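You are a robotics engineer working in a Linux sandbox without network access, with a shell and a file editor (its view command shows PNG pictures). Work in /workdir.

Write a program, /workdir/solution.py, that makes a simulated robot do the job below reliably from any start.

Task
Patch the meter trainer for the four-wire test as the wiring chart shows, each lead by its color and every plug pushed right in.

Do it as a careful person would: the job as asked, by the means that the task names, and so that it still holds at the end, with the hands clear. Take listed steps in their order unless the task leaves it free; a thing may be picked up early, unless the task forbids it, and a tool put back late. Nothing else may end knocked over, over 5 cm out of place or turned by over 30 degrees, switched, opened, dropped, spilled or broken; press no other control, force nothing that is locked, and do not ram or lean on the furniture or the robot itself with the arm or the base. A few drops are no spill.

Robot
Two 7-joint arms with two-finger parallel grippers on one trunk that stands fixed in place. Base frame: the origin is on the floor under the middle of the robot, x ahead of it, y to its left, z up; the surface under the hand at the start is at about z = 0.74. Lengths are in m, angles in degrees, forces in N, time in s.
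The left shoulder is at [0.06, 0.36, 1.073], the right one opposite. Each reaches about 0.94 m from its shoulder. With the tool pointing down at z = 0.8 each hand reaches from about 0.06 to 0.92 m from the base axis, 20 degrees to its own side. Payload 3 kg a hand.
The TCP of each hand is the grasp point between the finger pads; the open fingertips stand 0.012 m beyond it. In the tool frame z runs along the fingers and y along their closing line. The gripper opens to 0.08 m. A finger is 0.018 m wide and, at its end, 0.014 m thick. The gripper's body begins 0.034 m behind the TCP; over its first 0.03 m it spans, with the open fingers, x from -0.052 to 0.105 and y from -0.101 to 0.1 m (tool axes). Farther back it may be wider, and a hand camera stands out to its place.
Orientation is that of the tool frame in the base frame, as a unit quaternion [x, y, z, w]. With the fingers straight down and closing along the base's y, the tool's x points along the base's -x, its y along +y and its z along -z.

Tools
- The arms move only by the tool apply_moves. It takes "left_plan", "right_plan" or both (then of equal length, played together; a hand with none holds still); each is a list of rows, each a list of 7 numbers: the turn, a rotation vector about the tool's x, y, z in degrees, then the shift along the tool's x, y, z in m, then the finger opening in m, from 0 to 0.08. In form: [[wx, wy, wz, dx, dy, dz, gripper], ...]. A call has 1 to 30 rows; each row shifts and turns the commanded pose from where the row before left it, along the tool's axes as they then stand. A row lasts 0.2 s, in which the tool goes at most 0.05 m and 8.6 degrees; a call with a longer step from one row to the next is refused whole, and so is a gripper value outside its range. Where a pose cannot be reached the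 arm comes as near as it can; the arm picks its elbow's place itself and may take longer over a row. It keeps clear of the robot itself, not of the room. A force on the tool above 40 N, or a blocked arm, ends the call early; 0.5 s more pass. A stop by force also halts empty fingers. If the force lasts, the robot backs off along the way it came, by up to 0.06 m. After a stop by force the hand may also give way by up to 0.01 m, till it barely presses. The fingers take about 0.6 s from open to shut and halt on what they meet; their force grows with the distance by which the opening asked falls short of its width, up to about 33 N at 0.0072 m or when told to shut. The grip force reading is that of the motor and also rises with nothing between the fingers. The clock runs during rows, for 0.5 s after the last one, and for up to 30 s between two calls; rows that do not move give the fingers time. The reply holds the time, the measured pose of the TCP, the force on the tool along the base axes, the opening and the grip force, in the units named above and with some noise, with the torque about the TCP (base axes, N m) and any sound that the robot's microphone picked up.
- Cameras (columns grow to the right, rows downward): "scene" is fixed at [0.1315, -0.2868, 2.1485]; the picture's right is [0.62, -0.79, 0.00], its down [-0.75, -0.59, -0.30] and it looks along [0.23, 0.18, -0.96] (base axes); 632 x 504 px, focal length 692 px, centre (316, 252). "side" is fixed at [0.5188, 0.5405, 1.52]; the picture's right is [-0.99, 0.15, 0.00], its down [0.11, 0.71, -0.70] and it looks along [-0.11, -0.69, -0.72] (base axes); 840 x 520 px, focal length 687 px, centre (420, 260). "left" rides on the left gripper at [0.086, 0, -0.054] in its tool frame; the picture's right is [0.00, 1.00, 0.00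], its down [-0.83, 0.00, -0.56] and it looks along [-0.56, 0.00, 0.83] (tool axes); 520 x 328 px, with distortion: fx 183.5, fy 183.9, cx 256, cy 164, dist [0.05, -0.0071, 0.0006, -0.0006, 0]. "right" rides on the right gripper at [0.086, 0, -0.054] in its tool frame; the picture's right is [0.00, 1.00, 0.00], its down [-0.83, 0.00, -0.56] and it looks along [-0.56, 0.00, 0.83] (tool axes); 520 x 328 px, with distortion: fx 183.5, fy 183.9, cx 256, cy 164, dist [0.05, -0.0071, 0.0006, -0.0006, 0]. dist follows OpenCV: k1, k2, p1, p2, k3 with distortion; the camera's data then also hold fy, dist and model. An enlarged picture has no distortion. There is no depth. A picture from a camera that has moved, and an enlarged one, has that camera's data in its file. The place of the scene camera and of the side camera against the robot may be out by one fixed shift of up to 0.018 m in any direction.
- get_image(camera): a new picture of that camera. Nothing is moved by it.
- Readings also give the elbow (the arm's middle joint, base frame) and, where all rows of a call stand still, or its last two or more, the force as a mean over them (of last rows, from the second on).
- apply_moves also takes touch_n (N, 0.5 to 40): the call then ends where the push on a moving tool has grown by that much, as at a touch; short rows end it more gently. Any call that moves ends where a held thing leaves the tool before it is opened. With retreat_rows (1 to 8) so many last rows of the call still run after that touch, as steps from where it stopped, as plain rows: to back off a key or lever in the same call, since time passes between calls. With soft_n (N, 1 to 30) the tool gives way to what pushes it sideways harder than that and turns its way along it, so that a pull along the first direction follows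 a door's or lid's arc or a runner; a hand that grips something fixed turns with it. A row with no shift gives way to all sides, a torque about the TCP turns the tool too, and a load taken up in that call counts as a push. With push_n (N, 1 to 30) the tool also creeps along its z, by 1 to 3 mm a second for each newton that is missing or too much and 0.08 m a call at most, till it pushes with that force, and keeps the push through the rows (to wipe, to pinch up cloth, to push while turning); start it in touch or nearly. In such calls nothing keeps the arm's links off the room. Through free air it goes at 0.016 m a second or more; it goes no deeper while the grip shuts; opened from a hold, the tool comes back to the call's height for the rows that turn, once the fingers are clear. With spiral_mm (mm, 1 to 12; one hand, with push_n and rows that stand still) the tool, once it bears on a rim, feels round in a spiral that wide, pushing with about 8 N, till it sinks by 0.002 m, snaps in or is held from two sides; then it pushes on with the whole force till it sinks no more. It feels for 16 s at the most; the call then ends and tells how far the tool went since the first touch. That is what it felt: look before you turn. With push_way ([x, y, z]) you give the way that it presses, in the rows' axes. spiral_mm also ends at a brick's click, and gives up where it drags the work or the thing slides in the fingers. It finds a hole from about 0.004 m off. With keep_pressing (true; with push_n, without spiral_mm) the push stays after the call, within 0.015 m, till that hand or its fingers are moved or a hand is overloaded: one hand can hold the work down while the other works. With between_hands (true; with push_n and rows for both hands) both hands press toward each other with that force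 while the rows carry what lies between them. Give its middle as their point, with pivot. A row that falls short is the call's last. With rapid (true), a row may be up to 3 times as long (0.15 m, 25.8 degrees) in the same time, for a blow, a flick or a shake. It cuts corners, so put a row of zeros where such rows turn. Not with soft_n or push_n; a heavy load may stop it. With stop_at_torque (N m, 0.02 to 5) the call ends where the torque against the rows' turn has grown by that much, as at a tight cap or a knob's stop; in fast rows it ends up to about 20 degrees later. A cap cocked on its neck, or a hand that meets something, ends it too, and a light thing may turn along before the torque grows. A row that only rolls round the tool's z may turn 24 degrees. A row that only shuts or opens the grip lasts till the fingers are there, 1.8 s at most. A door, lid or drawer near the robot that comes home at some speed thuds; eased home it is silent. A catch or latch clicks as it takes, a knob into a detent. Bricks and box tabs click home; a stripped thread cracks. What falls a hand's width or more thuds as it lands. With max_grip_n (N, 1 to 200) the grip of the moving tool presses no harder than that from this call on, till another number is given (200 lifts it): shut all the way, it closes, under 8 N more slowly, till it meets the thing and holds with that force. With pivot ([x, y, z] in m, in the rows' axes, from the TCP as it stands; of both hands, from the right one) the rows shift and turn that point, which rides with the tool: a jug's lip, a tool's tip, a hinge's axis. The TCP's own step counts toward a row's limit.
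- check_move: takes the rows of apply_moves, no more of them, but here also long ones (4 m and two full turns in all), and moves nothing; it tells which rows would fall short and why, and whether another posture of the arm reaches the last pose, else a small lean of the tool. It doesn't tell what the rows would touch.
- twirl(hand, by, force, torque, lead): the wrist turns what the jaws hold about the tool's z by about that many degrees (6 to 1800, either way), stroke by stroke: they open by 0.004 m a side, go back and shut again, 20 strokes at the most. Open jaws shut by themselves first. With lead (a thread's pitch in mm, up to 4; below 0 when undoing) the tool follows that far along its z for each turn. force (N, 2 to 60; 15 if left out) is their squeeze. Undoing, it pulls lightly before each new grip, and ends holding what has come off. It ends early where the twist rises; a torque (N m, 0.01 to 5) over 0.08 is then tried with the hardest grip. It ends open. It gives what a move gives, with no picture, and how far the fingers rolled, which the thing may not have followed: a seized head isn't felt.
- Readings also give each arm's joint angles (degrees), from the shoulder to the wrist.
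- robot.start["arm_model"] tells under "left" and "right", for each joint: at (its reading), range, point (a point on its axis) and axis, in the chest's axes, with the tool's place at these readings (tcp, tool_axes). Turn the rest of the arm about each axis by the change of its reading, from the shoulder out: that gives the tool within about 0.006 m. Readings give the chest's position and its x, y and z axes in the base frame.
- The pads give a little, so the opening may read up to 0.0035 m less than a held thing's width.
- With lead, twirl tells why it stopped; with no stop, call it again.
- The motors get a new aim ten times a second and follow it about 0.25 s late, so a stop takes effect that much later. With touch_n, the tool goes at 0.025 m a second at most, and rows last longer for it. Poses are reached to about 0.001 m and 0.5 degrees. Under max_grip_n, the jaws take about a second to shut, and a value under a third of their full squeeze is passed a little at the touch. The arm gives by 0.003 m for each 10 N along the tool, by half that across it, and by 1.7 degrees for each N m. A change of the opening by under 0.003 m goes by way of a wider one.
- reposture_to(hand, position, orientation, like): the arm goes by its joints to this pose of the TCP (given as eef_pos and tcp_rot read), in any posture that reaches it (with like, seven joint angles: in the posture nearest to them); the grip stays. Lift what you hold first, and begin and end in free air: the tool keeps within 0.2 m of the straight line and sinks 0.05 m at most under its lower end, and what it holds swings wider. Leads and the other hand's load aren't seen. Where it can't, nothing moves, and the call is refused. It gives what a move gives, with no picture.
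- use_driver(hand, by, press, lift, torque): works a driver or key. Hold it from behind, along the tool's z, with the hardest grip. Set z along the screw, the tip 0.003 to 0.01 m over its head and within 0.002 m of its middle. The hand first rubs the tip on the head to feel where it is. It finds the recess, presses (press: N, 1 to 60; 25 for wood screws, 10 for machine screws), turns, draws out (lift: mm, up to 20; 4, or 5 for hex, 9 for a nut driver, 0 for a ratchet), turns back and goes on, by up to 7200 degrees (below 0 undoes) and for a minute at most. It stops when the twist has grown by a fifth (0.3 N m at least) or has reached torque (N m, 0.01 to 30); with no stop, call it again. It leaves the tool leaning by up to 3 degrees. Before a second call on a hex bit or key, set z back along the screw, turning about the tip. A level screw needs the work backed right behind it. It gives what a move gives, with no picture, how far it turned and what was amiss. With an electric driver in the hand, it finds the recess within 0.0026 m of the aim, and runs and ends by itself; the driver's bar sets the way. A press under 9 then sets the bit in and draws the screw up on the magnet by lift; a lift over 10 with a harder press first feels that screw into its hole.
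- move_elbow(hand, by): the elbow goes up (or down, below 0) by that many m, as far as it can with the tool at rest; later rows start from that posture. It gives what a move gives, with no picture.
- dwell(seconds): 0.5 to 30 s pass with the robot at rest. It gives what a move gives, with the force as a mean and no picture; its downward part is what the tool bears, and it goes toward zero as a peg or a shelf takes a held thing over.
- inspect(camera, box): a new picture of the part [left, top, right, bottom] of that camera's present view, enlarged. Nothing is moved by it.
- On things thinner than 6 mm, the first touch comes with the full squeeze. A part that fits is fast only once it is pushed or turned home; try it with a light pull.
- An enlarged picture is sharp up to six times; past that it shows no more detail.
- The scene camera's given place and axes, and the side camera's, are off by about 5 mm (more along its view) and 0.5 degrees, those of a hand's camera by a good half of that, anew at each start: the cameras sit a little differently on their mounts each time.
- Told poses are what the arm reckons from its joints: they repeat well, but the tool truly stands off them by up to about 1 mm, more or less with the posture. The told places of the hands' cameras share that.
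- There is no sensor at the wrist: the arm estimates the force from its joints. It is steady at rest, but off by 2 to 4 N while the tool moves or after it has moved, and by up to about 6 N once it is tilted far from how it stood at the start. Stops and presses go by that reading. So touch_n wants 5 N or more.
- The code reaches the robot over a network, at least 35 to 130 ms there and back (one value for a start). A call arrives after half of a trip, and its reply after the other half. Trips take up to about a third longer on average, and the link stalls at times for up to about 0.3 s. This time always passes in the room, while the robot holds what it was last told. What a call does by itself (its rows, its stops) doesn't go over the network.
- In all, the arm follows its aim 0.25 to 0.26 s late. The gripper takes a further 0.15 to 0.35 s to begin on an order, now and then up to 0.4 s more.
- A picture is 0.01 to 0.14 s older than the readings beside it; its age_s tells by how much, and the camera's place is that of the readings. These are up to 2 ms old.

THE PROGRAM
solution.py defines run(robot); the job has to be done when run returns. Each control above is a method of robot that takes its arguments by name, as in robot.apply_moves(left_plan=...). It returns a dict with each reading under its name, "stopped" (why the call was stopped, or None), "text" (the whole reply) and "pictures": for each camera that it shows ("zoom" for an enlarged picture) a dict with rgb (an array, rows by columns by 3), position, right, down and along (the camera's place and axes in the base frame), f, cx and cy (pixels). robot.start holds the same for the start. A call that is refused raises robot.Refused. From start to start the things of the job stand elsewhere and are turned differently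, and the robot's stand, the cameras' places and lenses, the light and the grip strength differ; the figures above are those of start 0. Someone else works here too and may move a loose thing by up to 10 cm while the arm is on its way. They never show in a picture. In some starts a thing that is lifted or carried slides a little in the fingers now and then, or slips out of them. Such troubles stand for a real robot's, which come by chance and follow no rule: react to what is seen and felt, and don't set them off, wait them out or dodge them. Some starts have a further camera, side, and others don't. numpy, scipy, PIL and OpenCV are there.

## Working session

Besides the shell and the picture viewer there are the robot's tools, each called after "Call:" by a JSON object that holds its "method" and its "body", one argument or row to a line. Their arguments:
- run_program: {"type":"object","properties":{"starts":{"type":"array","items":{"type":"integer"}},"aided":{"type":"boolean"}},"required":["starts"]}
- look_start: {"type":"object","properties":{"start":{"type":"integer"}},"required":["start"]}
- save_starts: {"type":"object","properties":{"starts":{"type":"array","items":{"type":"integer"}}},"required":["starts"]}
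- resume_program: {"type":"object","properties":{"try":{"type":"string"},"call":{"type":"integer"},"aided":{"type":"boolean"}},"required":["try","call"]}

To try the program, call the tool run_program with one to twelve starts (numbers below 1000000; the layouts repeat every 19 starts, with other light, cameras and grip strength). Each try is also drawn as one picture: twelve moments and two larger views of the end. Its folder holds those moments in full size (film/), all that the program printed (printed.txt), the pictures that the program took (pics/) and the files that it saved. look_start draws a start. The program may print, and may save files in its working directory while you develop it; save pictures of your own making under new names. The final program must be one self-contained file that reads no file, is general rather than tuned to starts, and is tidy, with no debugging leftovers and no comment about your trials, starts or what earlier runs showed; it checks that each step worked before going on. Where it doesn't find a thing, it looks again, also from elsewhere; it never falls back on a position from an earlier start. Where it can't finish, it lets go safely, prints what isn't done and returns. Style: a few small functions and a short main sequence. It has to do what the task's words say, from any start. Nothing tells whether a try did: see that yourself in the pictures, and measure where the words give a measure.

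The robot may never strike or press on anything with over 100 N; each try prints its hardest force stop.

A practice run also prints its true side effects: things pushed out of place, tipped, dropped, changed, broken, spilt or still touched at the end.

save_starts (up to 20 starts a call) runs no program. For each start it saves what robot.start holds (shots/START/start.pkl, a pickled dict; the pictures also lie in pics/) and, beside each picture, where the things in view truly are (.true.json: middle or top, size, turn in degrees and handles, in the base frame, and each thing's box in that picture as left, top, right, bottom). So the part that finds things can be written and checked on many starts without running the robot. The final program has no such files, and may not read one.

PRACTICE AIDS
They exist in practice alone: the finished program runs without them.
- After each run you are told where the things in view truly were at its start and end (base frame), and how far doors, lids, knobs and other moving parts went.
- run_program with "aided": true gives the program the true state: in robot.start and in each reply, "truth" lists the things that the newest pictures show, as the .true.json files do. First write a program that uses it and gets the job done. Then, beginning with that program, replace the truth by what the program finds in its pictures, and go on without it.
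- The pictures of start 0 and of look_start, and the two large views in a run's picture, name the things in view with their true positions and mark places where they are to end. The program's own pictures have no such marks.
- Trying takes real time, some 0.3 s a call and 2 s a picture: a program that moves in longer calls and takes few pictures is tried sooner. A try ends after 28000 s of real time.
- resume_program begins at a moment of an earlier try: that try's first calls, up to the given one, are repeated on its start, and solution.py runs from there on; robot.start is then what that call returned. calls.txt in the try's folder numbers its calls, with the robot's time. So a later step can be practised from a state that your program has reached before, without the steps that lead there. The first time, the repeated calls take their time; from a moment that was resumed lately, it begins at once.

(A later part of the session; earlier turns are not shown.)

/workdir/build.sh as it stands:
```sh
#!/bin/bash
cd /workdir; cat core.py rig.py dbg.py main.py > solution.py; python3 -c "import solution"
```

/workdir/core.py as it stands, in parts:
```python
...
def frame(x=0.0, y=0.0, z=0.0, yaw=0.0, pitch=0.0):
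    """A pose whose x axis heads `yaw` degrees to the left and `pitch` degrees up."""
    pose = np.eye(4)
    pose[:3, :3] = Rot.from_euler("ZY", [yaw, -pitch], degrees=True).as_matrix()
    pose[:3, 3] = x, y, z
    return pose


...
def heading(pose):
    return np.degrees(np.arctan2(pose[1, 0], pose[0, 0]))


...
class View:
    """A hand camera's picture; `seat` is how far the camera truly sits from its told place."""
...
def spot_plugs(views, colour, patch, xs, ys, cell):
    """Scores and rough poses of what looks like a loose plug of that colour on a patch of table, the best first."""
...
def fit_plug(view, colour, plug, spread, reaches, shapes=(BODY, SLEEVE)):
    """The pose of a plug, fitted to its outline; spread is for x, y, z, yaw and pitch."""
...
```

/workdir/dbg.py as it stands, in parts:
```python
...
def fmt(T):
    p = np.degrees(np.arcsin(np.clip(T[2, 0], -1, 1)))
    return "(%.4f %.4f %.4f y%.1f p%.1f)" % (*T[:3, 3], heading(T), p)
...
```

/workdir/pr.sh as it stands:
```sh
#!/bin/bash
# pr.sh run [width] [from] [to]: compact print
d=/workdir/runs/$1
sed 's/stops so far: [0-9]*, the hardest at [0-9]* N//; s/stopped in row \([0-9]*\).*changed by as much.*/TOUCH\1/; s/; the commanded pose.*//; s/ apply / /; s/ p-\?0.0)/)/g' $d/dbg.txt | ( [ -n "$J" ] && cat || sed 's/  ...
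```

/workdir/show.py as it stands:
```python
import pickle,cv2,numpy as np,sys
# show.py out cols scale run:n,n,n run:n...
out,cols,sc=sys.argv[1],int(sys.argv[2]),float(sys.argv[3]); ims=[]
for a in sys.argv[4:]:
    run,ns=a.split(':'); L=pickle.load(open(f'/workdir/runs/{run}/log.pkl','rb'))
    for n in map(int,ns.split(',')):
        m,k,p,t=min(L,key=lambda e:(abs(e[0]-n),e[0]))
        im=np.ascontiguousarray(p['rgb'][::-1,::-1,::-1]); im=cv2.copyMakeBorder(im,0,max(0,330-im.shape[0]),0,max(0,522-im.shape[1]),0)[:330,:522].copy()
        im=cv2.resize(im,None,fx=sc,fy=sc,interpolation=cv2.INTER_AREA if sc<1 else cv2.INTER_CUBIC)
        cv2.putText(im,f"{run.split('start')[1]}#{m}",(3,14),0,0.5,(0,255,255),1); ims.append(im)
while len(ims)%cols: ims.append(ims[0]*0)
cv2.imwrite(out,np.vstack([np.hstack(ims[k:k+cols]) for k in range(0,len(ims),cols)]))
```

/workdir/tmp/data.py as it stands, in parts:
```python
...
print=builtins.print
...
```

View /workdir/tmp/a.png

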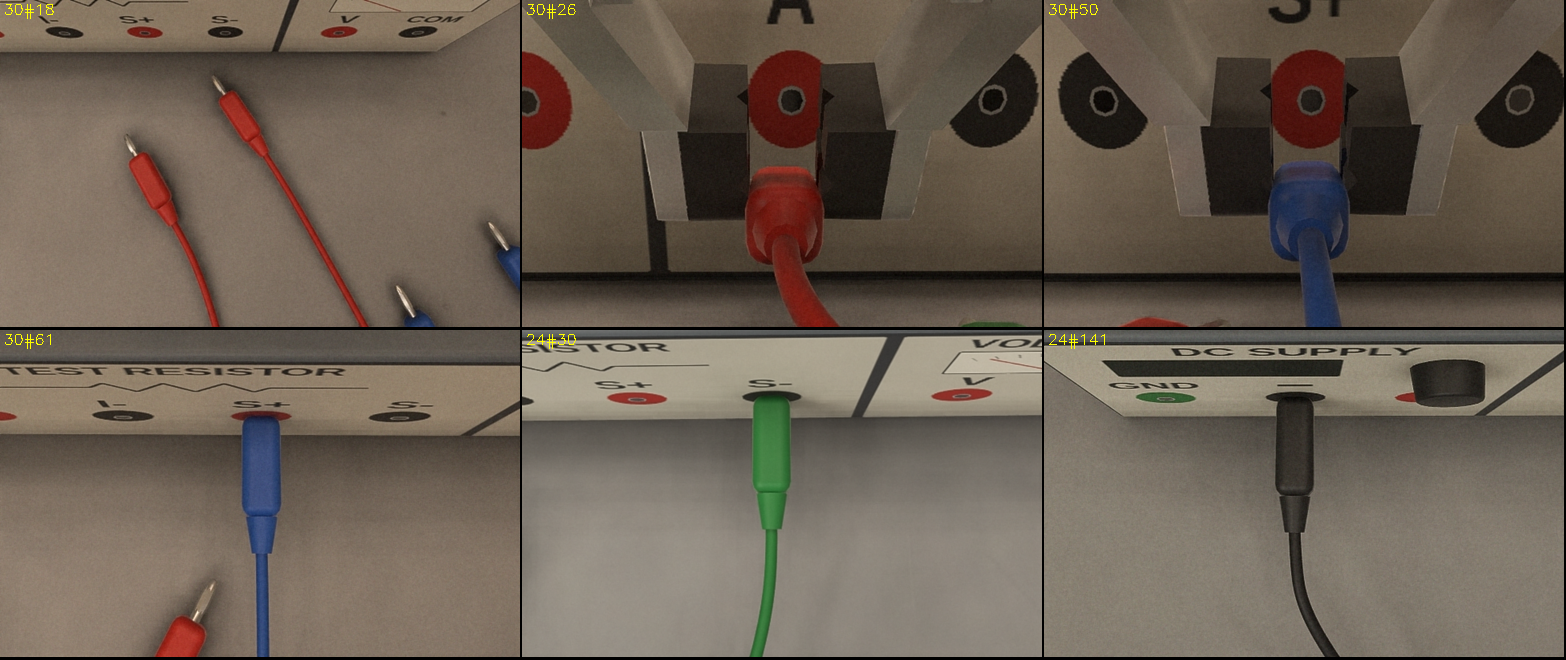

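```bash
cd /workdir; ./pr.sh 016_start20 170 254 340 | grep -v "^loose" | head -90; python3 show.py tmp/a.png 3 1.0 016_start20:255,260,268,275,280,289,294,299,307
```

```text
   #254 t331 r [0.647, -0.0136, 0.9408] F[-2.2, 0.9, 1.4] w0.0222  
seat AMMETER COM (0.0000 0.0002 0.0001 y-0.2 p-0.1) 0.79 ref (-0.0135 -0.0002 -0.0000 y0.0) ([0.602, -0.014, 0.78], 0.0, 91)
DONE AMMETER COM
   #256 t332 r [0.4862, -0.0777, 1.0451] F[0.6, -0.4, 1.6] w0.0222  
----- 13 black RESISTOR I- (0.5048 -0.0930 0.7460 y-10.2) 0
   #260 t334 r [0.5491, -0.093, 0.9068] F[0.7, 1.8, 0.7] w0.0222  
plug black (0.5083 -0.0924 0.7460 y-6.0 p-0.5) 0.6 ([0.508, -0.093, 0.749], -5.0, 76)
landing [-0.015 -0.01 ] 0.043 0.127
   #262 t338 r [0.4854, -0.1014, 0.8032] F[-0.2, 1.6, -3.2] w0.0  
   #263 t341 r [0.5015, -0.0915, 0.7698] F[-1.4, 0.7, -0.9] w0.0 {'touch_n': 8} 
   #264 t342 r [0.5014, -0.0915, 0.7699] F[-1.1, 1.0, -1.0] w0.02  
   #265 t344 r [0.5015, -0.0911, 0.7603] F[1.1, 1.8, -0.6] w0.02 {'touch_n': 6} 
   #266 t346 r [0.502, -0.0908, 0.7604] F[1.1, 2.3, -0.9] w0.0109  
   #267 t347 r [0.4818, -0.0901, 0.7936] F[-0.3, 3.4, -4.0] w0.0109  
   #268 t349 r [0.5614, -0.12, 0.7771] F[-0.5, 0.2, -1.7] w0.0109  
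held (0.0002 0.0006 0.0005 y-1.0 p1.0) 0.21 prior (0.5682 -0.1198 0.7631 y-0.0 p-0.1) ([0.585, -0.12, 0.766], 1.0, 94) jack (0.0000 0.0002 -0.0004 y-0.0) 0.88
   #270 t350 r [0.5689, -0.1196, 0.7931] F[-17.7, 1.3, 2.2] w0.0108  
   #271 t351 r [0.5047, -0.1202, 0.8083] F[-1.4, 1.5, -1.1] w0.0108  
   #272 t354 r [0.498, -0.1189, 0.7636] F[0.7, 1.1, 0.6] w0.0108 {'touch_n': 8} 
   #273 t355 r [0.4981, -0.1191, 0.7626] F[-0.1, 0.8, -2.7] w0.0218  
   #274 t356 r [0.4788, -0.1191, 0.7977] F[-0.4, 0.9, -3.6] w0.0218  
   #275 t357 r [0.4782, -0.1188, 0.9192] F[0.2, -0.5, -1.9] w0.0218  
   #276 t359 r [0.4853, -0.1969, 1.0462] F[-0.5, -0.5, 2.5] w0.0218  
----- 14 black RESISTOR I- (0.5242 -0.1186 0.7460 y-10.2) 0
   #280 t361 r [0.5684, -0.1195, 0.9062] F[-1.6, 0.4, 0.7] w0.0218  
plug black (0.5256 -0.1177 0.7460 y-5.9 p-3.9) 0.42 ([0.522, -0.118, 0.752], -4.0, 75)
landing [-0.03  -0.005] 0.068 0.211
   #282 t364 r [0.4887, -0.1182, 0.8047] F[0.1, 0.6, -3.2] w0.0  
   #283 t367 r [0.5188, -0.1169, 0.7699] F[-1.5, 2.4, -1.7] w0.0 {'touch_n': 8} 
   #284 t368 r [0.5189, -0.117, 0.77] F[-0.6, 2.1, -1.3] w0.02  
   #285 t369 r [0.5182, -0.117, 0.7592] F[-0.4, 2.2, -1.7] w0.02 {'touch_n': 6} 
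   #286 t371 r [0.5182, -0.117, 0.7592] F[-0.1, 2.2, -1.7] w0.0111  
   #287 t372 r [0.499, -0.1148, 0.7936] F[0.3, 1.4, -2.2] w0.0111  
   #288 t374 r [0.5611, -0.1202, 0.7771] F[-1.1, 0.5, -0.6] w0.0111  
held (0.0000 0.0000 0.0005 y0.0 p0.3) 0.02 prior (0.5679 -0.1198 0.7628 y-0.4 p-0.2) ([0.588, -0.122, 0.769], -7.0, 88) jack (0.0000 0.0006 0.0002 y-0.0) 0.88
   #290 t375 r [0.498, -0.1216, 0.809] F[-1.2, 2.7, -1.5] w0.0111  
   #291 t378 r [0.4982, -0.1191, 0.7631] F[-0.1, 1.6, -1.8] w0.0109 {'touch_n': 8} 
   #292 t379 r [0.4983, -0.1191, 0.7631] F[-0.4, 1.3, -1.8] w0.022  
   #293 t380 r [0.4773, -0.1191, 0.7979] F[-0.5, 1.5, -1.8] w0.0218  
   #294 t381 r [0.4782, -0.1194, 0.9206] F[-0.1, 2.0, -2.0] w0.0218  
   #295 t383 r [0.4851, -0.1369, 1.0457] F[0.1, 1.6, 2.9] w0.0218  
----- 15 black RESISTOR I- (0.5287 -0.1246 0.7460 y-10.2) 1
   #299 t385 r [0.5145, -0.1142, 0.9033] F[-0.3, -0.3, 1.6] w0.0218  
cable 1.0 0.001 -10
draw (0.4696 -0.1150 0.7430 y-10.2) -> (0.4350 -0.2168 0.7430 y-0.2) 0.06
   #302 t386 r [0.4696, -0.1147, 0.764] F[0.3, 0.9, 0.7] w0.0  
   #303 t388 r [0.4697, -0.1149, 0.7641] F[0.6, 0.8, 0.1] w0.02  
   #304 t389 r [0.47, -0.1142, 0.756] F[0.2, 1.0, 2.3] w0.02 {'touch_n': 6} TOUCH4
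   #305 t391 r [0.4703, -0.1156, 0.7561] F[-0.6, 0.3, 3.4] w0.0  
   #306 t392 r [0.4701, -0.1144, 0.756] F[0.6, 1.8, 1.6] w0.0218  
   #307 t394 r [0.4703, -0.1154, 0.9195] F[0.3, 1.3, 0.0] w0.022  
   #308 t395 r [0.485, -0.0774, 1.0457] F[1.5, 1.1, 1.6] w0.022  
----- 16 black RESISTOR I- (0.5257 -0.1171 0.7460 y9.8) 2
   #312 t397 r [0.5717, -0.1178, 0.9063] F[-1.9, -0.2, 1.1] w0.022  
plug black (0.5275 -0.1165 0.7464 y8.1 p-1.2) 0.55 ([0.527, -0.117, 0.754], 6.0, 84)
landing [-0.03  0.01] 0.07 0.201
   #314 t399 r [0.4886, -0.1108, 0.8042] F[0.1, 3.2, 1.3] w0.0  
   #315 t402 r [0.5211, -0.1175, 0.7708] F[-1.1, 0.4, -0.6] w0.0 {'touch_n': 8} 
   #316 t404 r [0.521, -0.1175, 0.7709] F[-1.1, 0.7, -0.5] w0.02  
   #317 t405 r [0.5207, -0.1176, 0.7631] F[-0.8, 2.1, -1.3] w0.02 {'touch_n': 6} TOUCH3
   #318 t406 r [0.5207, -0.1176, 0.7632] F[-0.6, 2.1, -1.4] w0.02  
   #319 t408 r [0.521, -0.1176, 0.763] F[-0.3, 1.4, -2.6] w0.0218  
   #320 t408 r [0.5013, -0.1205, 0.7977] F[0.8, 2.2, -3.9] w0.0218  
   #321 t410 r [0.5008, -0.1201, 0.9196] F[0.6, 1.6, -1.7] w0.0218  
   #322 t412 r [0.4845, -0.1971, 1.0461] F[-0.1, -0.5, 3.4] w0.0218  
----- 17 black RESISTOR I- (0.5512 -0.1187 0.7460 y-10.2) 0
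   #326 t414 r [0.5958, -0.1194, 0.9053] F[2.0, 2.1, 2.8] w0.0218  
plug black (0.5529 -0.1174 0.7462 y-9.3 p-0.4) 0.62 ([0.552, -0.118, 0.749], -8.0, 81)
landing [0.   0.01] 0.085 0.092
   #328 t416 r [0.5484, -0.1051, 0.804] F[1.3, 0.4, -3.1] w0.0  
   #329 t418 r [0.5458, -0.1161, 0.7707] F[-0.1, 1.4, -3.1] w0.0 {'touch_n': 8} 
   #330 t420 r [0.5457, -0.1161, 0.7708] F[-0.3, 1.3, -3.0] w0.02  
   #331 t421 r [0.5462, -0.1158, 0.7673] F[-0.2, 2.1, -2.6] w0.02 {'touch_n': 6} TOUCH3
   #332 t422 r [0.5464, -0.116, 0.7675] F[-0.5, 2.1, -2.8] w0.02  
   #333 t423 r [0.5466, -0.1165, 0.7674] F[-0.5, 1.8, -1.9] w0.0218  
   #334 t424 r [0.5264, -0.1137, 0.8016] F[0.8, 1.2, -2.6] w0.0218  
   #335 t425 r [0.5264, -0.1138, 0.9199] F[0.8, 1.6, -3.6] w0.0218  
   #336 t428 r [0.4491, -0.5494, 1.0002] F[0.0, 2.7, 1.0] w0.0218  
END 8 ['RESISTOR I-', 'SUPPLY -']
```

View /workdir/tmp/a.png

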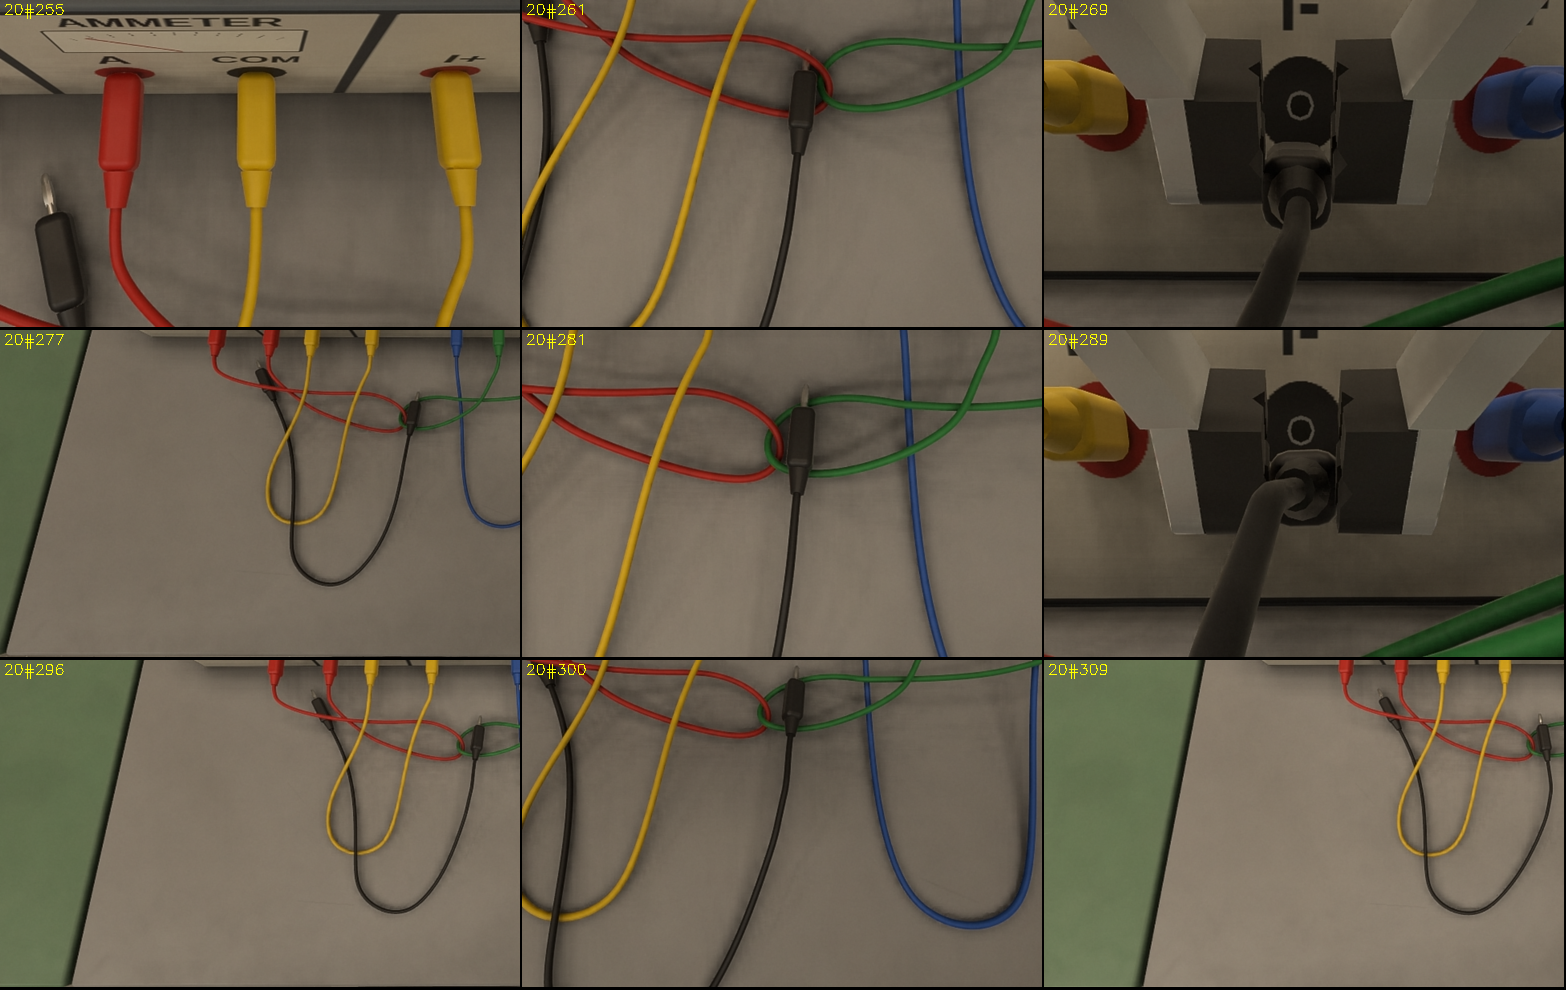

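```bash
cd /workdir; J=1 ./pr.sh 016_start35 330 93 124 | grep -v "^loose"; J=1 ./pr.sh 016_start35 330 230 236; J=1 ./pr.sh 016_start30 330 382 386
```

```text
   #93 t149 r [0.5288, -0.2445, 0.7944] F[0.5, 1.7, -0.2] w0.011 J[-5, 30, 22, 151, 18, -31, -22]  
   #94 t154 r [0.6157, 0.0288, 0.7782] F[-0.1, 1.0, 0.5] w0.011 J[50, 63, -11, 64, 159, -33, -117]  
held (0.0017 0.0002 -0.0004 y0.2 p-0.9) 0.62 prior (0.6224 0.0287 0.7651 y-0.4 p-0.1) ([0.622, 0.029, 0.764], 0.0, 90) jack (0.0000 0.0002 0.0006 y-0.0) 0.83
   #96 t155 r [0.622, 0.0267, 0.7855] F[0.5, 1.2, -0.8] w0.011 J[50, 63, -12, 64, 160, -34, -118]  
   #97 t156 r [0.552, 0.0269, 0.8087] F[0.6, 1.7, -0.3] w0.011 J[59, 50, -13, 86, 151, -28, -104]  
   #98 t158 r [0.5523, 0.0272, 0.7631] F[1.3, 0.5, 1.3] w0.011 J[58, 56, -10, 84, 143, -26, -95] {'touch_n': 8} 
   #99 t159 r [0.5522, 0.0272, 0.7631] F[1.4, 0.3, 1.8] w0.022 J[58, 56, -10, 84, 143, -26, -95]  
   #100 t160 r [0.5322, 0.0276, 0.798] F[0.0, 1.5, 0.6] w0.022 J[60, 50, -10, 91, 142, -27, -94]  
   #101 t162 r [0.5313, 0.0262, 0.8992] F[0.7, 0.2, -0.2] w0.022 J[66, 40, -22, 90, 163, -33, -116]  
   #102 t162 r [0.5309, 0.0247, 0.9079] F[1.2, 0.8, -0.4] w0.022 J[66, 39, -22, 91, 162, -33, -116]  
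   #103 t163 r [0.5301, 0.0225, 0.9102] F[0.7, 0.3, -0.5] w0.022 J[65, 38, -21, 92, 163, -33, -117]  
----- 3 green RESISTOR S- (0.5826 -0.0757 0.7460 y-20.1) 0
   #106 check: right hand would fall short: row 1, 2 (row 1: joint 5, 6 at its end (1 is at the shoulder); short by 0.135 m and 39.0 degrees; another posture of the arm reaches the last pose)
   #107 t166 r [0.5308, 0.0206, 0.9188] F[-0.3, 1.0, -1.3] w0.022 J[65, 37, -21, 92, 162, -33, -117]  
   #108 t170 repos r [0.4497, -0.3006, 1.0006] F[0.9, 0.3, 1.1] w0.022 J[-8, -22, 16, 152, 8, 49, 2] {'hand': 'right', 'position': [0.45, -0.3, 1.0], 'orientation': [0, 1, 0, 0], 'like': [1.0, -25.4, 4.6, 140.2, 2.2, 65.2, 4.4]} 
   #110 t172 r [0.6274, -0.0749, 0.9043] F[0.2, -0.1, 0.0] w0.022 J[6, 33, 23, 99, -10, 60, 32]  
plug green (0.5838 -0.0760 0.7454 y-19.9 p1.1) 0.78 ([0.583, -0.075, 0.746], 161.0, 91)
landing [ 0. -0.] 0.002 0.002
   #112 t175 r [0.5772, -0.0737, 0.805] F[1.0, 0.4, 0.7] w0.0 J[34, 31, -5, 122, -70, 21, 115]  
   #113 t177 r [0.5768, -0.074, 0.7707] F[1.5, 1.0, 0.8] w0.0 J[37, 36, -9, 119, -73, 18, 120] {'touch_n': 8} 
   #114 t178 r [0.5769, -0.074, 0.7708] F[1.4, 0.4, 1.4] w0.02 J[37, 36, -9, 119, -72, 18, 118]  
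   #115 t180 r [0.5777, -0.0738, 0.7584] F[0.8, 2.2, 1.3] w0.02 J[46, 39, -18, 119, -67, 13, 118] {'touch_n': 6} 
   #116 t181 r [0.5775, -0.0734, 0.7586] F[0.3, 0.8, 1.3] w0.011 J[46, 39, -18, 119, -67, 14, 118]  
   #117 t182 r [0.5586, -0.0668, 0.7943] F[0.2, 0.7, -1.2] w0.011 J[47, 32, -17, 124, -65, 16, 116]  
   #118 t185 r [0.606, -0.2098, 0.7809] F[-24.7, -1.3, 11.4] w0.011 J[-1, 34, 10, 120, -115, 10, 119]  
   #119 t186 r [0.5607, -0.2109, 0.8054] F[2.2, 1.0, 0.0] w0.011 J[-16, 28, 26, 131, -117, 16, 118]  
   #120 t189 r [0.552, -0.2093, 0.7668] F[-0.8, 0.7, 1.8] w0.011 J[-28, 38, 38, 131, -124, 26, 118] {'touch_n': 8} TOUCH6
   #121 t190 r [0.552, -0.2093, 0.7669] F[-0.3, 1.4, 0.7] w0.022 J[-28, 38, 38, 131, -124, 26, 118]  
   #122 t191 r [0.5323, -0.2098, 0.8003] F[2.0, 0.9, -0.5] w0.022 J[-37, 33, 48, 137, -120, 27, 114]  
   #123 t192 r [0.5324, -0.2096, 0.9201] F[0.2, 3.0, 0.3] w0.022 J[-44, 6, 54, 145, -82, 9, 88]  
   #124 t195 r [0.5378, -0.1991, 1.0468] F[0.1, 2.0, -1.1] w0.022 J[-33, 10, 52, 111, -1, 83, 20]  
----- 4 red AMMETER A (0.5167 -0.0590 0.7460 y59.9) 0
   #230 t372 l [0.5941, 0.1207, 0.76] F[-0.5, 1.3, 0.7] w0.02 J[67, 47, -39, 127, -10, 1, 78] {'touch_n': 6} 
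   #231 t373 l [0.5941, 0.1207, 0.7599] F[-0.3, 1.7, 0.7] w0.011 J[67, 47, -39, 127, -10, 1, 78]  
   #232 t374 l [0.5772, 0.1114, 0.7942] F[-0.6, 2.2, -1.6] w0.011 J[73, 41, -42, 130, -11, 5, 77]  
   #233 t378 l [0.606, -0.0194, 0.7821] F[-24.1, 3.7, 13.7] w0.011 J[64, 47, -30, 114, -13, 1, 59]  
   #234 t379 l [0.5613, -0.0155, 0.8037] F[0.4, 1.4, -1.3] w0.011 J[73, 41, -35, 123, -13, 0, 62]  
   #235 t381 l [0.5519, -0.0189, 0.7653] F[2.1, 1.9, 4.9] w0.011 J[73, 47, -34, 122, -11, -3, 64] {'touch_n': 8} 
   #236 t383 l [0.5522, -0.0187, 0.7663] F[-0.2, 1.6, 0.3] w0.022 J[73, 47, -34, 122, -11, -3, 64]  
   #382 t685 r [0.6454, 0.0181, 0.7588] F[-3.0, -0.6, 0.4] w0.011 J[79, 66, -44, 100, 58, 14, 11]  head pan, tilt: [0.0, 47.3] | 
   #383 t686 r [0.6263, 0.0185, 0.7945] F[-2.0, 0.2, -0.6] w0.011 J[84, 61, -47, 106, 56, 16, 12]  head pan, tilt: [0.0, 47.3] | 
   #384 t689 r [0.6631, -0.1065, 0.7838] F[-20.3, -3.5, 18.3] w0.0115 J[60, 50, -28, 110, 70, 1, -25]  head pan, tilt: [0.0, 47.3] | 
   #385 t690 r [0.6097, -0.1068, 0.802] F[-4.2, 0.7, -1.2] w0.0112 J[64, 42, -28, 120, 71, -2, -26]  head pan, tilt: [0.0, 47.3] | 
   #386 t692 r [0.6045, -0.1064, 0.7643] F[-3.4, -0.1, -0.7] w0.0112 J[46, 44, -7, 116, 74, -14, -36] {'touch_n': 8} head pan, tilt: [0.0, 47.3] | 
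```

```bash
cd /workdir/tmp; cat data.py; cat o7.py; cat o8.py; cat o2.py
```

```text
import sys,pickle,os,re,glob; sys.path.insert(0,'/workdir')
import solution
from solution import *
import builtins
print=builtins.print
solution.print=lambda *a:None
class _S:
    def true_plug(self,*a): return None
solution.SPY=_S()
LAY=pickle.load(open('/workdir/tmp/lay.pkl','rb')); LAY[6]=(0.565,0.222,None)
def mount_of(pic):
    # tool in the camera's frame, from the task's figures
    return None
class Run:
    def __init__(s,name):
        s.name=name; d=f'/workdir/runs/{name}'; s.L=pickle.load(open(d+'/log.pkl','rb')); s.D={e[0]:e for e in s.L}
        s.start=int(name.split('start')[1]); x,y,_=LAY[s.start%19]; s.panel=frame(x,y,0.7795)
        s.lines=open(d+'/dbg.txt').read().split('\n')
        s.seat={}; s.mount={}
        for n,k,p,t in s.L[:4]:
            if 'box' in k:
                h=k['camera']; tcp=s.tcp(n); R=tool(pitch=0) if 0 else tool(*tcp,20)
                j=__import__('json').load(open(f'{d}/pics/000_{h}.json'))
                s.mount[h]=inv(View(p).told)@R
                s.seat[h]=seat_camera(p,s.mount[h],0.08)[0]
    def tcp(s,n):
        best=None
        for l in s.lines:
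            m=re.match(r'\s+#(\d+) t\d+ \w+ \w (\[[^]]*\])',l)
            if m and int(m.group(1))<n: best=eval(m.group(2))
        return best
    def view(s,n):
        _,k,p,t=s.D[n]; return View(p,s.seat[k['camera']])
    def plugs(s,n,colour):
        t=s.D[n][3]; t=t['things'] if isinstance(t,dict) else t
        return [o for o in t or [] if o['name']==colour+' banana plug']
    def events(s,word):
        """(picture number, line tokens, colour, jack name) of each log line that begins with word"""
        out=[]; n=0; col=name=None
        for l in s.lines:
            m=re.match(r'\s+#(\d+)',l)
            if m: n=int(m.group(1))
            t=l.split()
            if t and t[0]=='-----': col,name=t[2],t[3]+' '+t[4]
            if t and t[0]==word: out.append((min(k for k in s.D if k>n),t,col,name))
        return out
def parse_pose(t):
    return frame(float(t[0][1:]),float(t[1]),float(t[2]),float(t[3][1:].rstrip(')')))
def hover_cases(runs):
    C=[]
    for name in runs:
        r=Run(name); n=0; rough=None
        for l in r.lines:
            m=re.match(r'\s+#(\d+)',l)
            if m: n=int(m.group(1))
            t=l.split()
            if t and t[0]=='-----': col=t[2]; rough=parse_pose(t[5:9])
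            if t and t[0]=='plug':
                k=min(k for k in r.D if k>n); T=r.plugs(k,col)
                true=min(T,key=lambda o:np.linalg.norm(o['centre'][:2]-rough[:2,3])) if T else None
                C.append((r.start,k,col,r.view(k).pic,r.seat[r.D[k][1]['camera']],rough,true))
    return C
def held_cases(runs):
    C=[]
    for name in runs:
        r=Run(name)
        for k,t,col,nm in r.events('held'):
            v=r.view(k); tcp=v.told@r.mount[r.D[k][1]['camera']]; T=r.plugs(k,col)
            true=min(T,key=lambda o:np.linalg.norm(o['centre']-tcp[:3,3])) if T else None
            C.append((r.start,k,col,v.pic,r.seat[r.D[k][1]['camera']],tcp,true,jack_of(r.panel,nm)))
    return C
if __name__=='__main__':
    runs=[os.path.basename(p) for a in sys.argv[1:] for p in sorted(glob.glob(f'/workdir/runs/{a}_start*'))]
    pickle.dump(hover_cases(runs),open('/workdir/tmp/hover.pkl','wb')); pickle.dump(held_cases(runs),open('/workdir/tmp/held.pkl','wb'))
from data import *
import time
C=pickle.load(open('hover.pkl','rb'))
def measure2(view, colour, rough):
    found=spot_plugs([view], colour, rough, (-0.025, 0.025), (-0.025, 0.025), 0.001)[:2]
    fits=[]
    for sc,plug in found:
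        for lift in (0,0.02):
            p=plug.copy(); p[:3,3]+=(view.at-p[:3,3])*lift/(view.at[2]-p[2,3])
            fits.append(fit_plug(view, colour, p, [0.005, 0.005, 0.003, 10, 4], (8, 5, 3, 3))+(sc,lift))
    return max(fits,key=lambda f:f[1]-3*f[3],default=(None,0,0,0))
t0=time.time()
for st,k,col,pic,seat,rough,true in C:
    v=View(pic,seat); p,sh,sc,lift=measure2(v,col,rough)
    if p is None: print(st,k,col,'none'); continue
    e=1000*(p[:3,3]-true['centre']); dy=(heading(p)-true['yaw']-90+180)%360-180
    if col=='black' or sh<0.74 or np.abs(e).max()>2.5 or true['centre'][2]>0.7465:
        print(st,k,col[:3],'sc %.2f sh %.2f'%(sc,sh),np.round(e,1),'yaw %.0f'%dy,'z %.0f'%(1000*(true['centre'][2]-0.746)),'tilt',true['tilt'],fmt(p).split()[-1],lift)
print((time.time()-t0)/len(C))
from data import *
import time
C=pickle.load(open('held.pkl','rb'))
def fit_held(view,colour,tcp):
    nominal=tcp@inv(GRIP)
    fits=[]
    for x,z,p in [(0,0,0)]+list(itertools.product((-0.004,0.004,0.012),(-0.003,0.002,0.006),(-12,0,12))):
        pl,sh=fit_plug(view,colour,nominal@frame(x,0,z,0,p),[0.002,0.0005,0.001,1,2],(10,5,3),[BODY])
        fits.append((sh-(0.15 if (x,z,p)!=(0,0,0) else 0),sh,pl))
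    return max(fits,key=lambda f:f[0]),fits[0]
E=[]
for st,k,col,pic,seat,tcp,true,jack in C:
    v=View(pic,seat); (_,sh,p),(_,sh0,p0)=fit_held(v,col,tcp); nom=tcp@inv(GRIP)
    seen,sc=spot_jack(v,jack); dj=seen[2,3]-0.7797
    tp=true['tilt']-90; tz=true['centre'][2]+0.027*np.sin(np.radians(tp))
    tip=lambda q:1000*(place(q,(0.027,0,0))[2]-tz)
    E.append((tip(p)-1000*dj,tip(nom),tip(nom)-1000*dj))
    if sh0<0.5 or p is not p0 or abs(E[-1][0])>1.3:
        print(st,k,col[:3],'sh %.2f/%.2f'%(sh0,sh),'true x%.0f z%.0f p%d'%(1000*(true['centre'][0]-nom[0,3]),1000*(true['centre'][2]-nom[2,3]),tp),'est x%.0f z%.1f'%tuple(1000*(inv(nom)@p)[[0,2],3]),fmt(p).split()[-1],'tip %.1f nom %.1f jack %.1f %.2f'%(tip(p),tip(nom),1000*dj,sc))
E=np.array(E); print(len(E),np.median(E,0),np.median(np.abs(E),0))
import sys,pickle,time,re; sys.path.insert(0,'/workdir')
from core import *
LAY=pickle.load(open('tmp/lay.pkl','rb'))
for n in (1,8,9,11,14,16):
    L=pickle.load(open(f'runs/015_start{n}/log.pkl','rb')); D={e[0]:e for e in L}
    x,y,_=LAY[n]; table=frame(x,y,0.746)
    mount=None
    for ks in ((10,11),(27,28)):
        views=[View(D[k][2]) for k in ks]
        T={}
        for k in ks:
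            t=D[k][3]; t=t['things'] if isinstance(t,dict) else t
            for o in t: T[o['name'],tuple(o['centre'])]=o
        grid=grid_of(table,(-0.34,-0.003),(-0.8,0.16),0.0015)
        t0=time.time(); out=[]
        for c in CHART:
            P=[np.array(k[1]) for k in T if k[0]==c+' banana plug']
            out.append(c[:2]+' '+' '.join(('%.2f'%s if min(np.linalg.norm(p[:3,3]-q) for q in P)<0.012 else '(%.2f)'%s) for s,p in spot_plugs(views,c,table,(-0.3,-0.015),(-0.75,0.13),0.0015)))
        print(n,ks[0],' | '.join(out),'%.1fs'%(time.time()-t0))
```

```bash
cd /workdir; ./build.sh; cd tmp; cat > o7.py <<'E'
from data import *
import time
C=pickle.load(open('hover.pkl','rb'))
def measure2(view, colour, rough):
    found=[p for _,p in spot_plugs([view], colour, rough, (-0.02, 0.02), (-0.02, 0.02), 0.001)[:2]]
    fits=[fit_plug(view, colour, plug@frame(shift,yaw=turn), [0.005, 0.005, 0.001, 10, 4], (8, 5, 3, 3))+((i,shift,turn),) for i,plug in enumerate(found+[rough]) for shift,turn in ((0,0),(-0.006,0),(0.006,0),(-0.004,180),(-0.01,180))]
    return max(fits,key=lambda f:f[1]),fits[0]
t0=time.time()
for st,k,col,pic,seat,rough,true in C:
    if true is None or true['centre'][2]>0.775: continue
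    v=View(pic,seat); (p,sh,how),(p0,sh0,_)=measure2(v,col,rough)
    e=1000*(p[:3,3]-true['centre']); dy=(heading(p)-true['yaw']-90+180)%360-180
    if col=='black' or sh<0.74 or np.abs(e).max()>2.5 or true['centre'][2]>0.7465:
        print(st,k,col[:3],'sh %.2f/%.2f'%(sh0,sh),np.round(e,1),'yaw %.0f'%dy,'z %.0f'%(1000*(true['centre'][2]-0.746)),'tilt',true['tilt'],fmt(p).split()[-1],how)
print((time.time()-t0)/len(C))
E
python3 o7.py
```

```text
20 36 red sh 0.62/0.78 [ 0.8  0.2 -1.6] yaw 179 z 2 tilt 90 p-0.3) (0, 0.006, 0)
20 102 gre sh 0.35/0.67 [  2.6   0.1 -10.5] yaw -179 z 11 tilt 103 p-0.6) (2, 0, 0)
20 116 gre sh 0.47/0.68 [ 1.3  0.2 -9.6] yaw 178 z 10 tilt 107 p-2.0) (1, -0.01, 180)
20 135 gre sh 0.78/0.78 [ 0.3 -0.3 -1.2] yaw -180 z 1 tilt 87 p-0.1) (0, 0, 0)
20 157 bla sh 0.47/0.78 [ 1.9  0.4 -0.4] yaw 1 z 0 tilt 90 p-7.3) (2, 0.006, 0)
20 186 gre sh 0.46/0.46 [ 0.7 -0.2 -0.1] yaw 0 z 0 tilt 90 p1.3) (0, 0, 0)
20 200 gre sh 0.79/0.79 [ 0.7  0.1 -1.7] yaw -0 z 2 tilt 90 p-0.4) (0, 0, 0)
20 261 bla sh 0.54/0.65 [ 1.   0.2 -3.1] yaw -1 z 3 tilt 76 p-0.4) (0, -0.006, 0)
20 281 bla sh 0.48/0.67 [ 1.4  0.2 -5.7] yaw -1 z 6 tilt 75 p-1.4) (2, 0, 0)
20 313 bla sh 0.74/0.74 [ 2.7 -0.3 -8.4] yaw -0 z 8 tilt 84 p-9.5) (0, 0, 0)
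20 327 bla sh 0.73/0.74 [ 1.5  0.3 -2.5] yaw -2 z 3 tilt 81 p-1.9) (2, 0.006, 0)
21 13 bla sh 0.79/0.80 [ 0.5  0.5 -0.3] yaw 1 z 0 tilt 90 p-7.9) (1, 0.006, 0)
21 293 blu sh 0.78/0.78 [ 0.8  0.2 -0.5] yaw 0 z 1 tilt 90 p-1.6) (0, 0, 0)
24 58 bla sh 0.78/0.80 [ 1.7 -0.4 -0.3] yaw 1 z 0 tilt 90 p-8.2) (1, 0, 0)
24 124 bla sh 0.80/0.83 [ 1.8 -0.7 -1.7] yaw -1 z 0 tilt 90 p-11.8) (2, 0, 0)
28 63 gre sh 0.77/0.77 [-0.2  0.2 -1.5] yaw -1 z 1 tilt 85 p-0.0) (0, 0, 0)
28 91 gre sh 0.78/0.79 [ 0.5  0.6 -1.7] yaw 1 z 1 tilt 86 p0.6) (0, 0.006, 0)
28 113 bla sh 0.73/0.75 [ 1.6  0.7 -0.3] yaw 1 z 0 tilt 90 p-6.4) (1, 0.006, 0)
28 158 bla sh 0.79/0.79 [ 0.6  0.1 -0.3] yaw 1 z 0 tilt 90 p-7.3) (0, 0, 0)
28 232 red sh 0.76/0.78 [ 0.7  0.3 -4.4] yaw -148 z 5 tilt 75 p-1.1) (1, 0.006, 0)
28 270 red sh 0.78/0.78 [ 0.4 -0.4 -2.1] yaw 180 z 2 tilt 78 p-0.5) (0, 0, 0)
28 293 gre sh 0.74/0.76 [ 0.2  0.3 -1.6] yaw -179 z 1 tilt 93 p0.8) (0, 0.006, 0)
30 211 blu sh 0.72/0.73 [ 1.5 -0.  -3.2] yaw 0 z 3 tilt 74 p0.0) (0, -0.006, 0)
30 244 blu sh 0.69/0.80 [ 0.8 -0.4 -1.7] yaw 0 z 2 tilt 90 p-0.4) (0, 0.006, 0)
30 395 bla sh 0.71/0.74 [ 1.6 -0.5 -0.4] yaw -1 z 0 tilt 90 p-0.8) (2, 0, 0)
35 244 yel sh 0.60/0.61 [ 1.2  0.6 -2.7] yaw 116 z 3 tilt 78 p0.7) (2, 0, 0)
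35 258 yel sh 0.32/0.55 [ 0.7  0.4 -3.3] yaw 109 z 3 tilt 80 p-0.5) (0, 0.006, 0)
35 272 yel sh 0.33/0.53 [ 0.9  0.3 -3.8] yaw 132 z 4 tilt 77 p-0.3) (2, 0, 0)
35 293 bla sh 0.28/0.49 [ 0.7 -0.5 -0. ] yaw -0 z 0 tilt 88 p-3.2) (2, 0, 0)
35 300 yel sh 0.25/0.77 [ 0.5 -0.4 -1.8] yaw 90 z 2 tilt 80 p-0.7) (2, 0, 0)
35 342 bla sh 0.52/0.55 [ 0.9 -0.2 -0.2] yaw -2 z 0 tilt 90 p-1.9) (0, -0.006, 0)
0.6533576794612554
```

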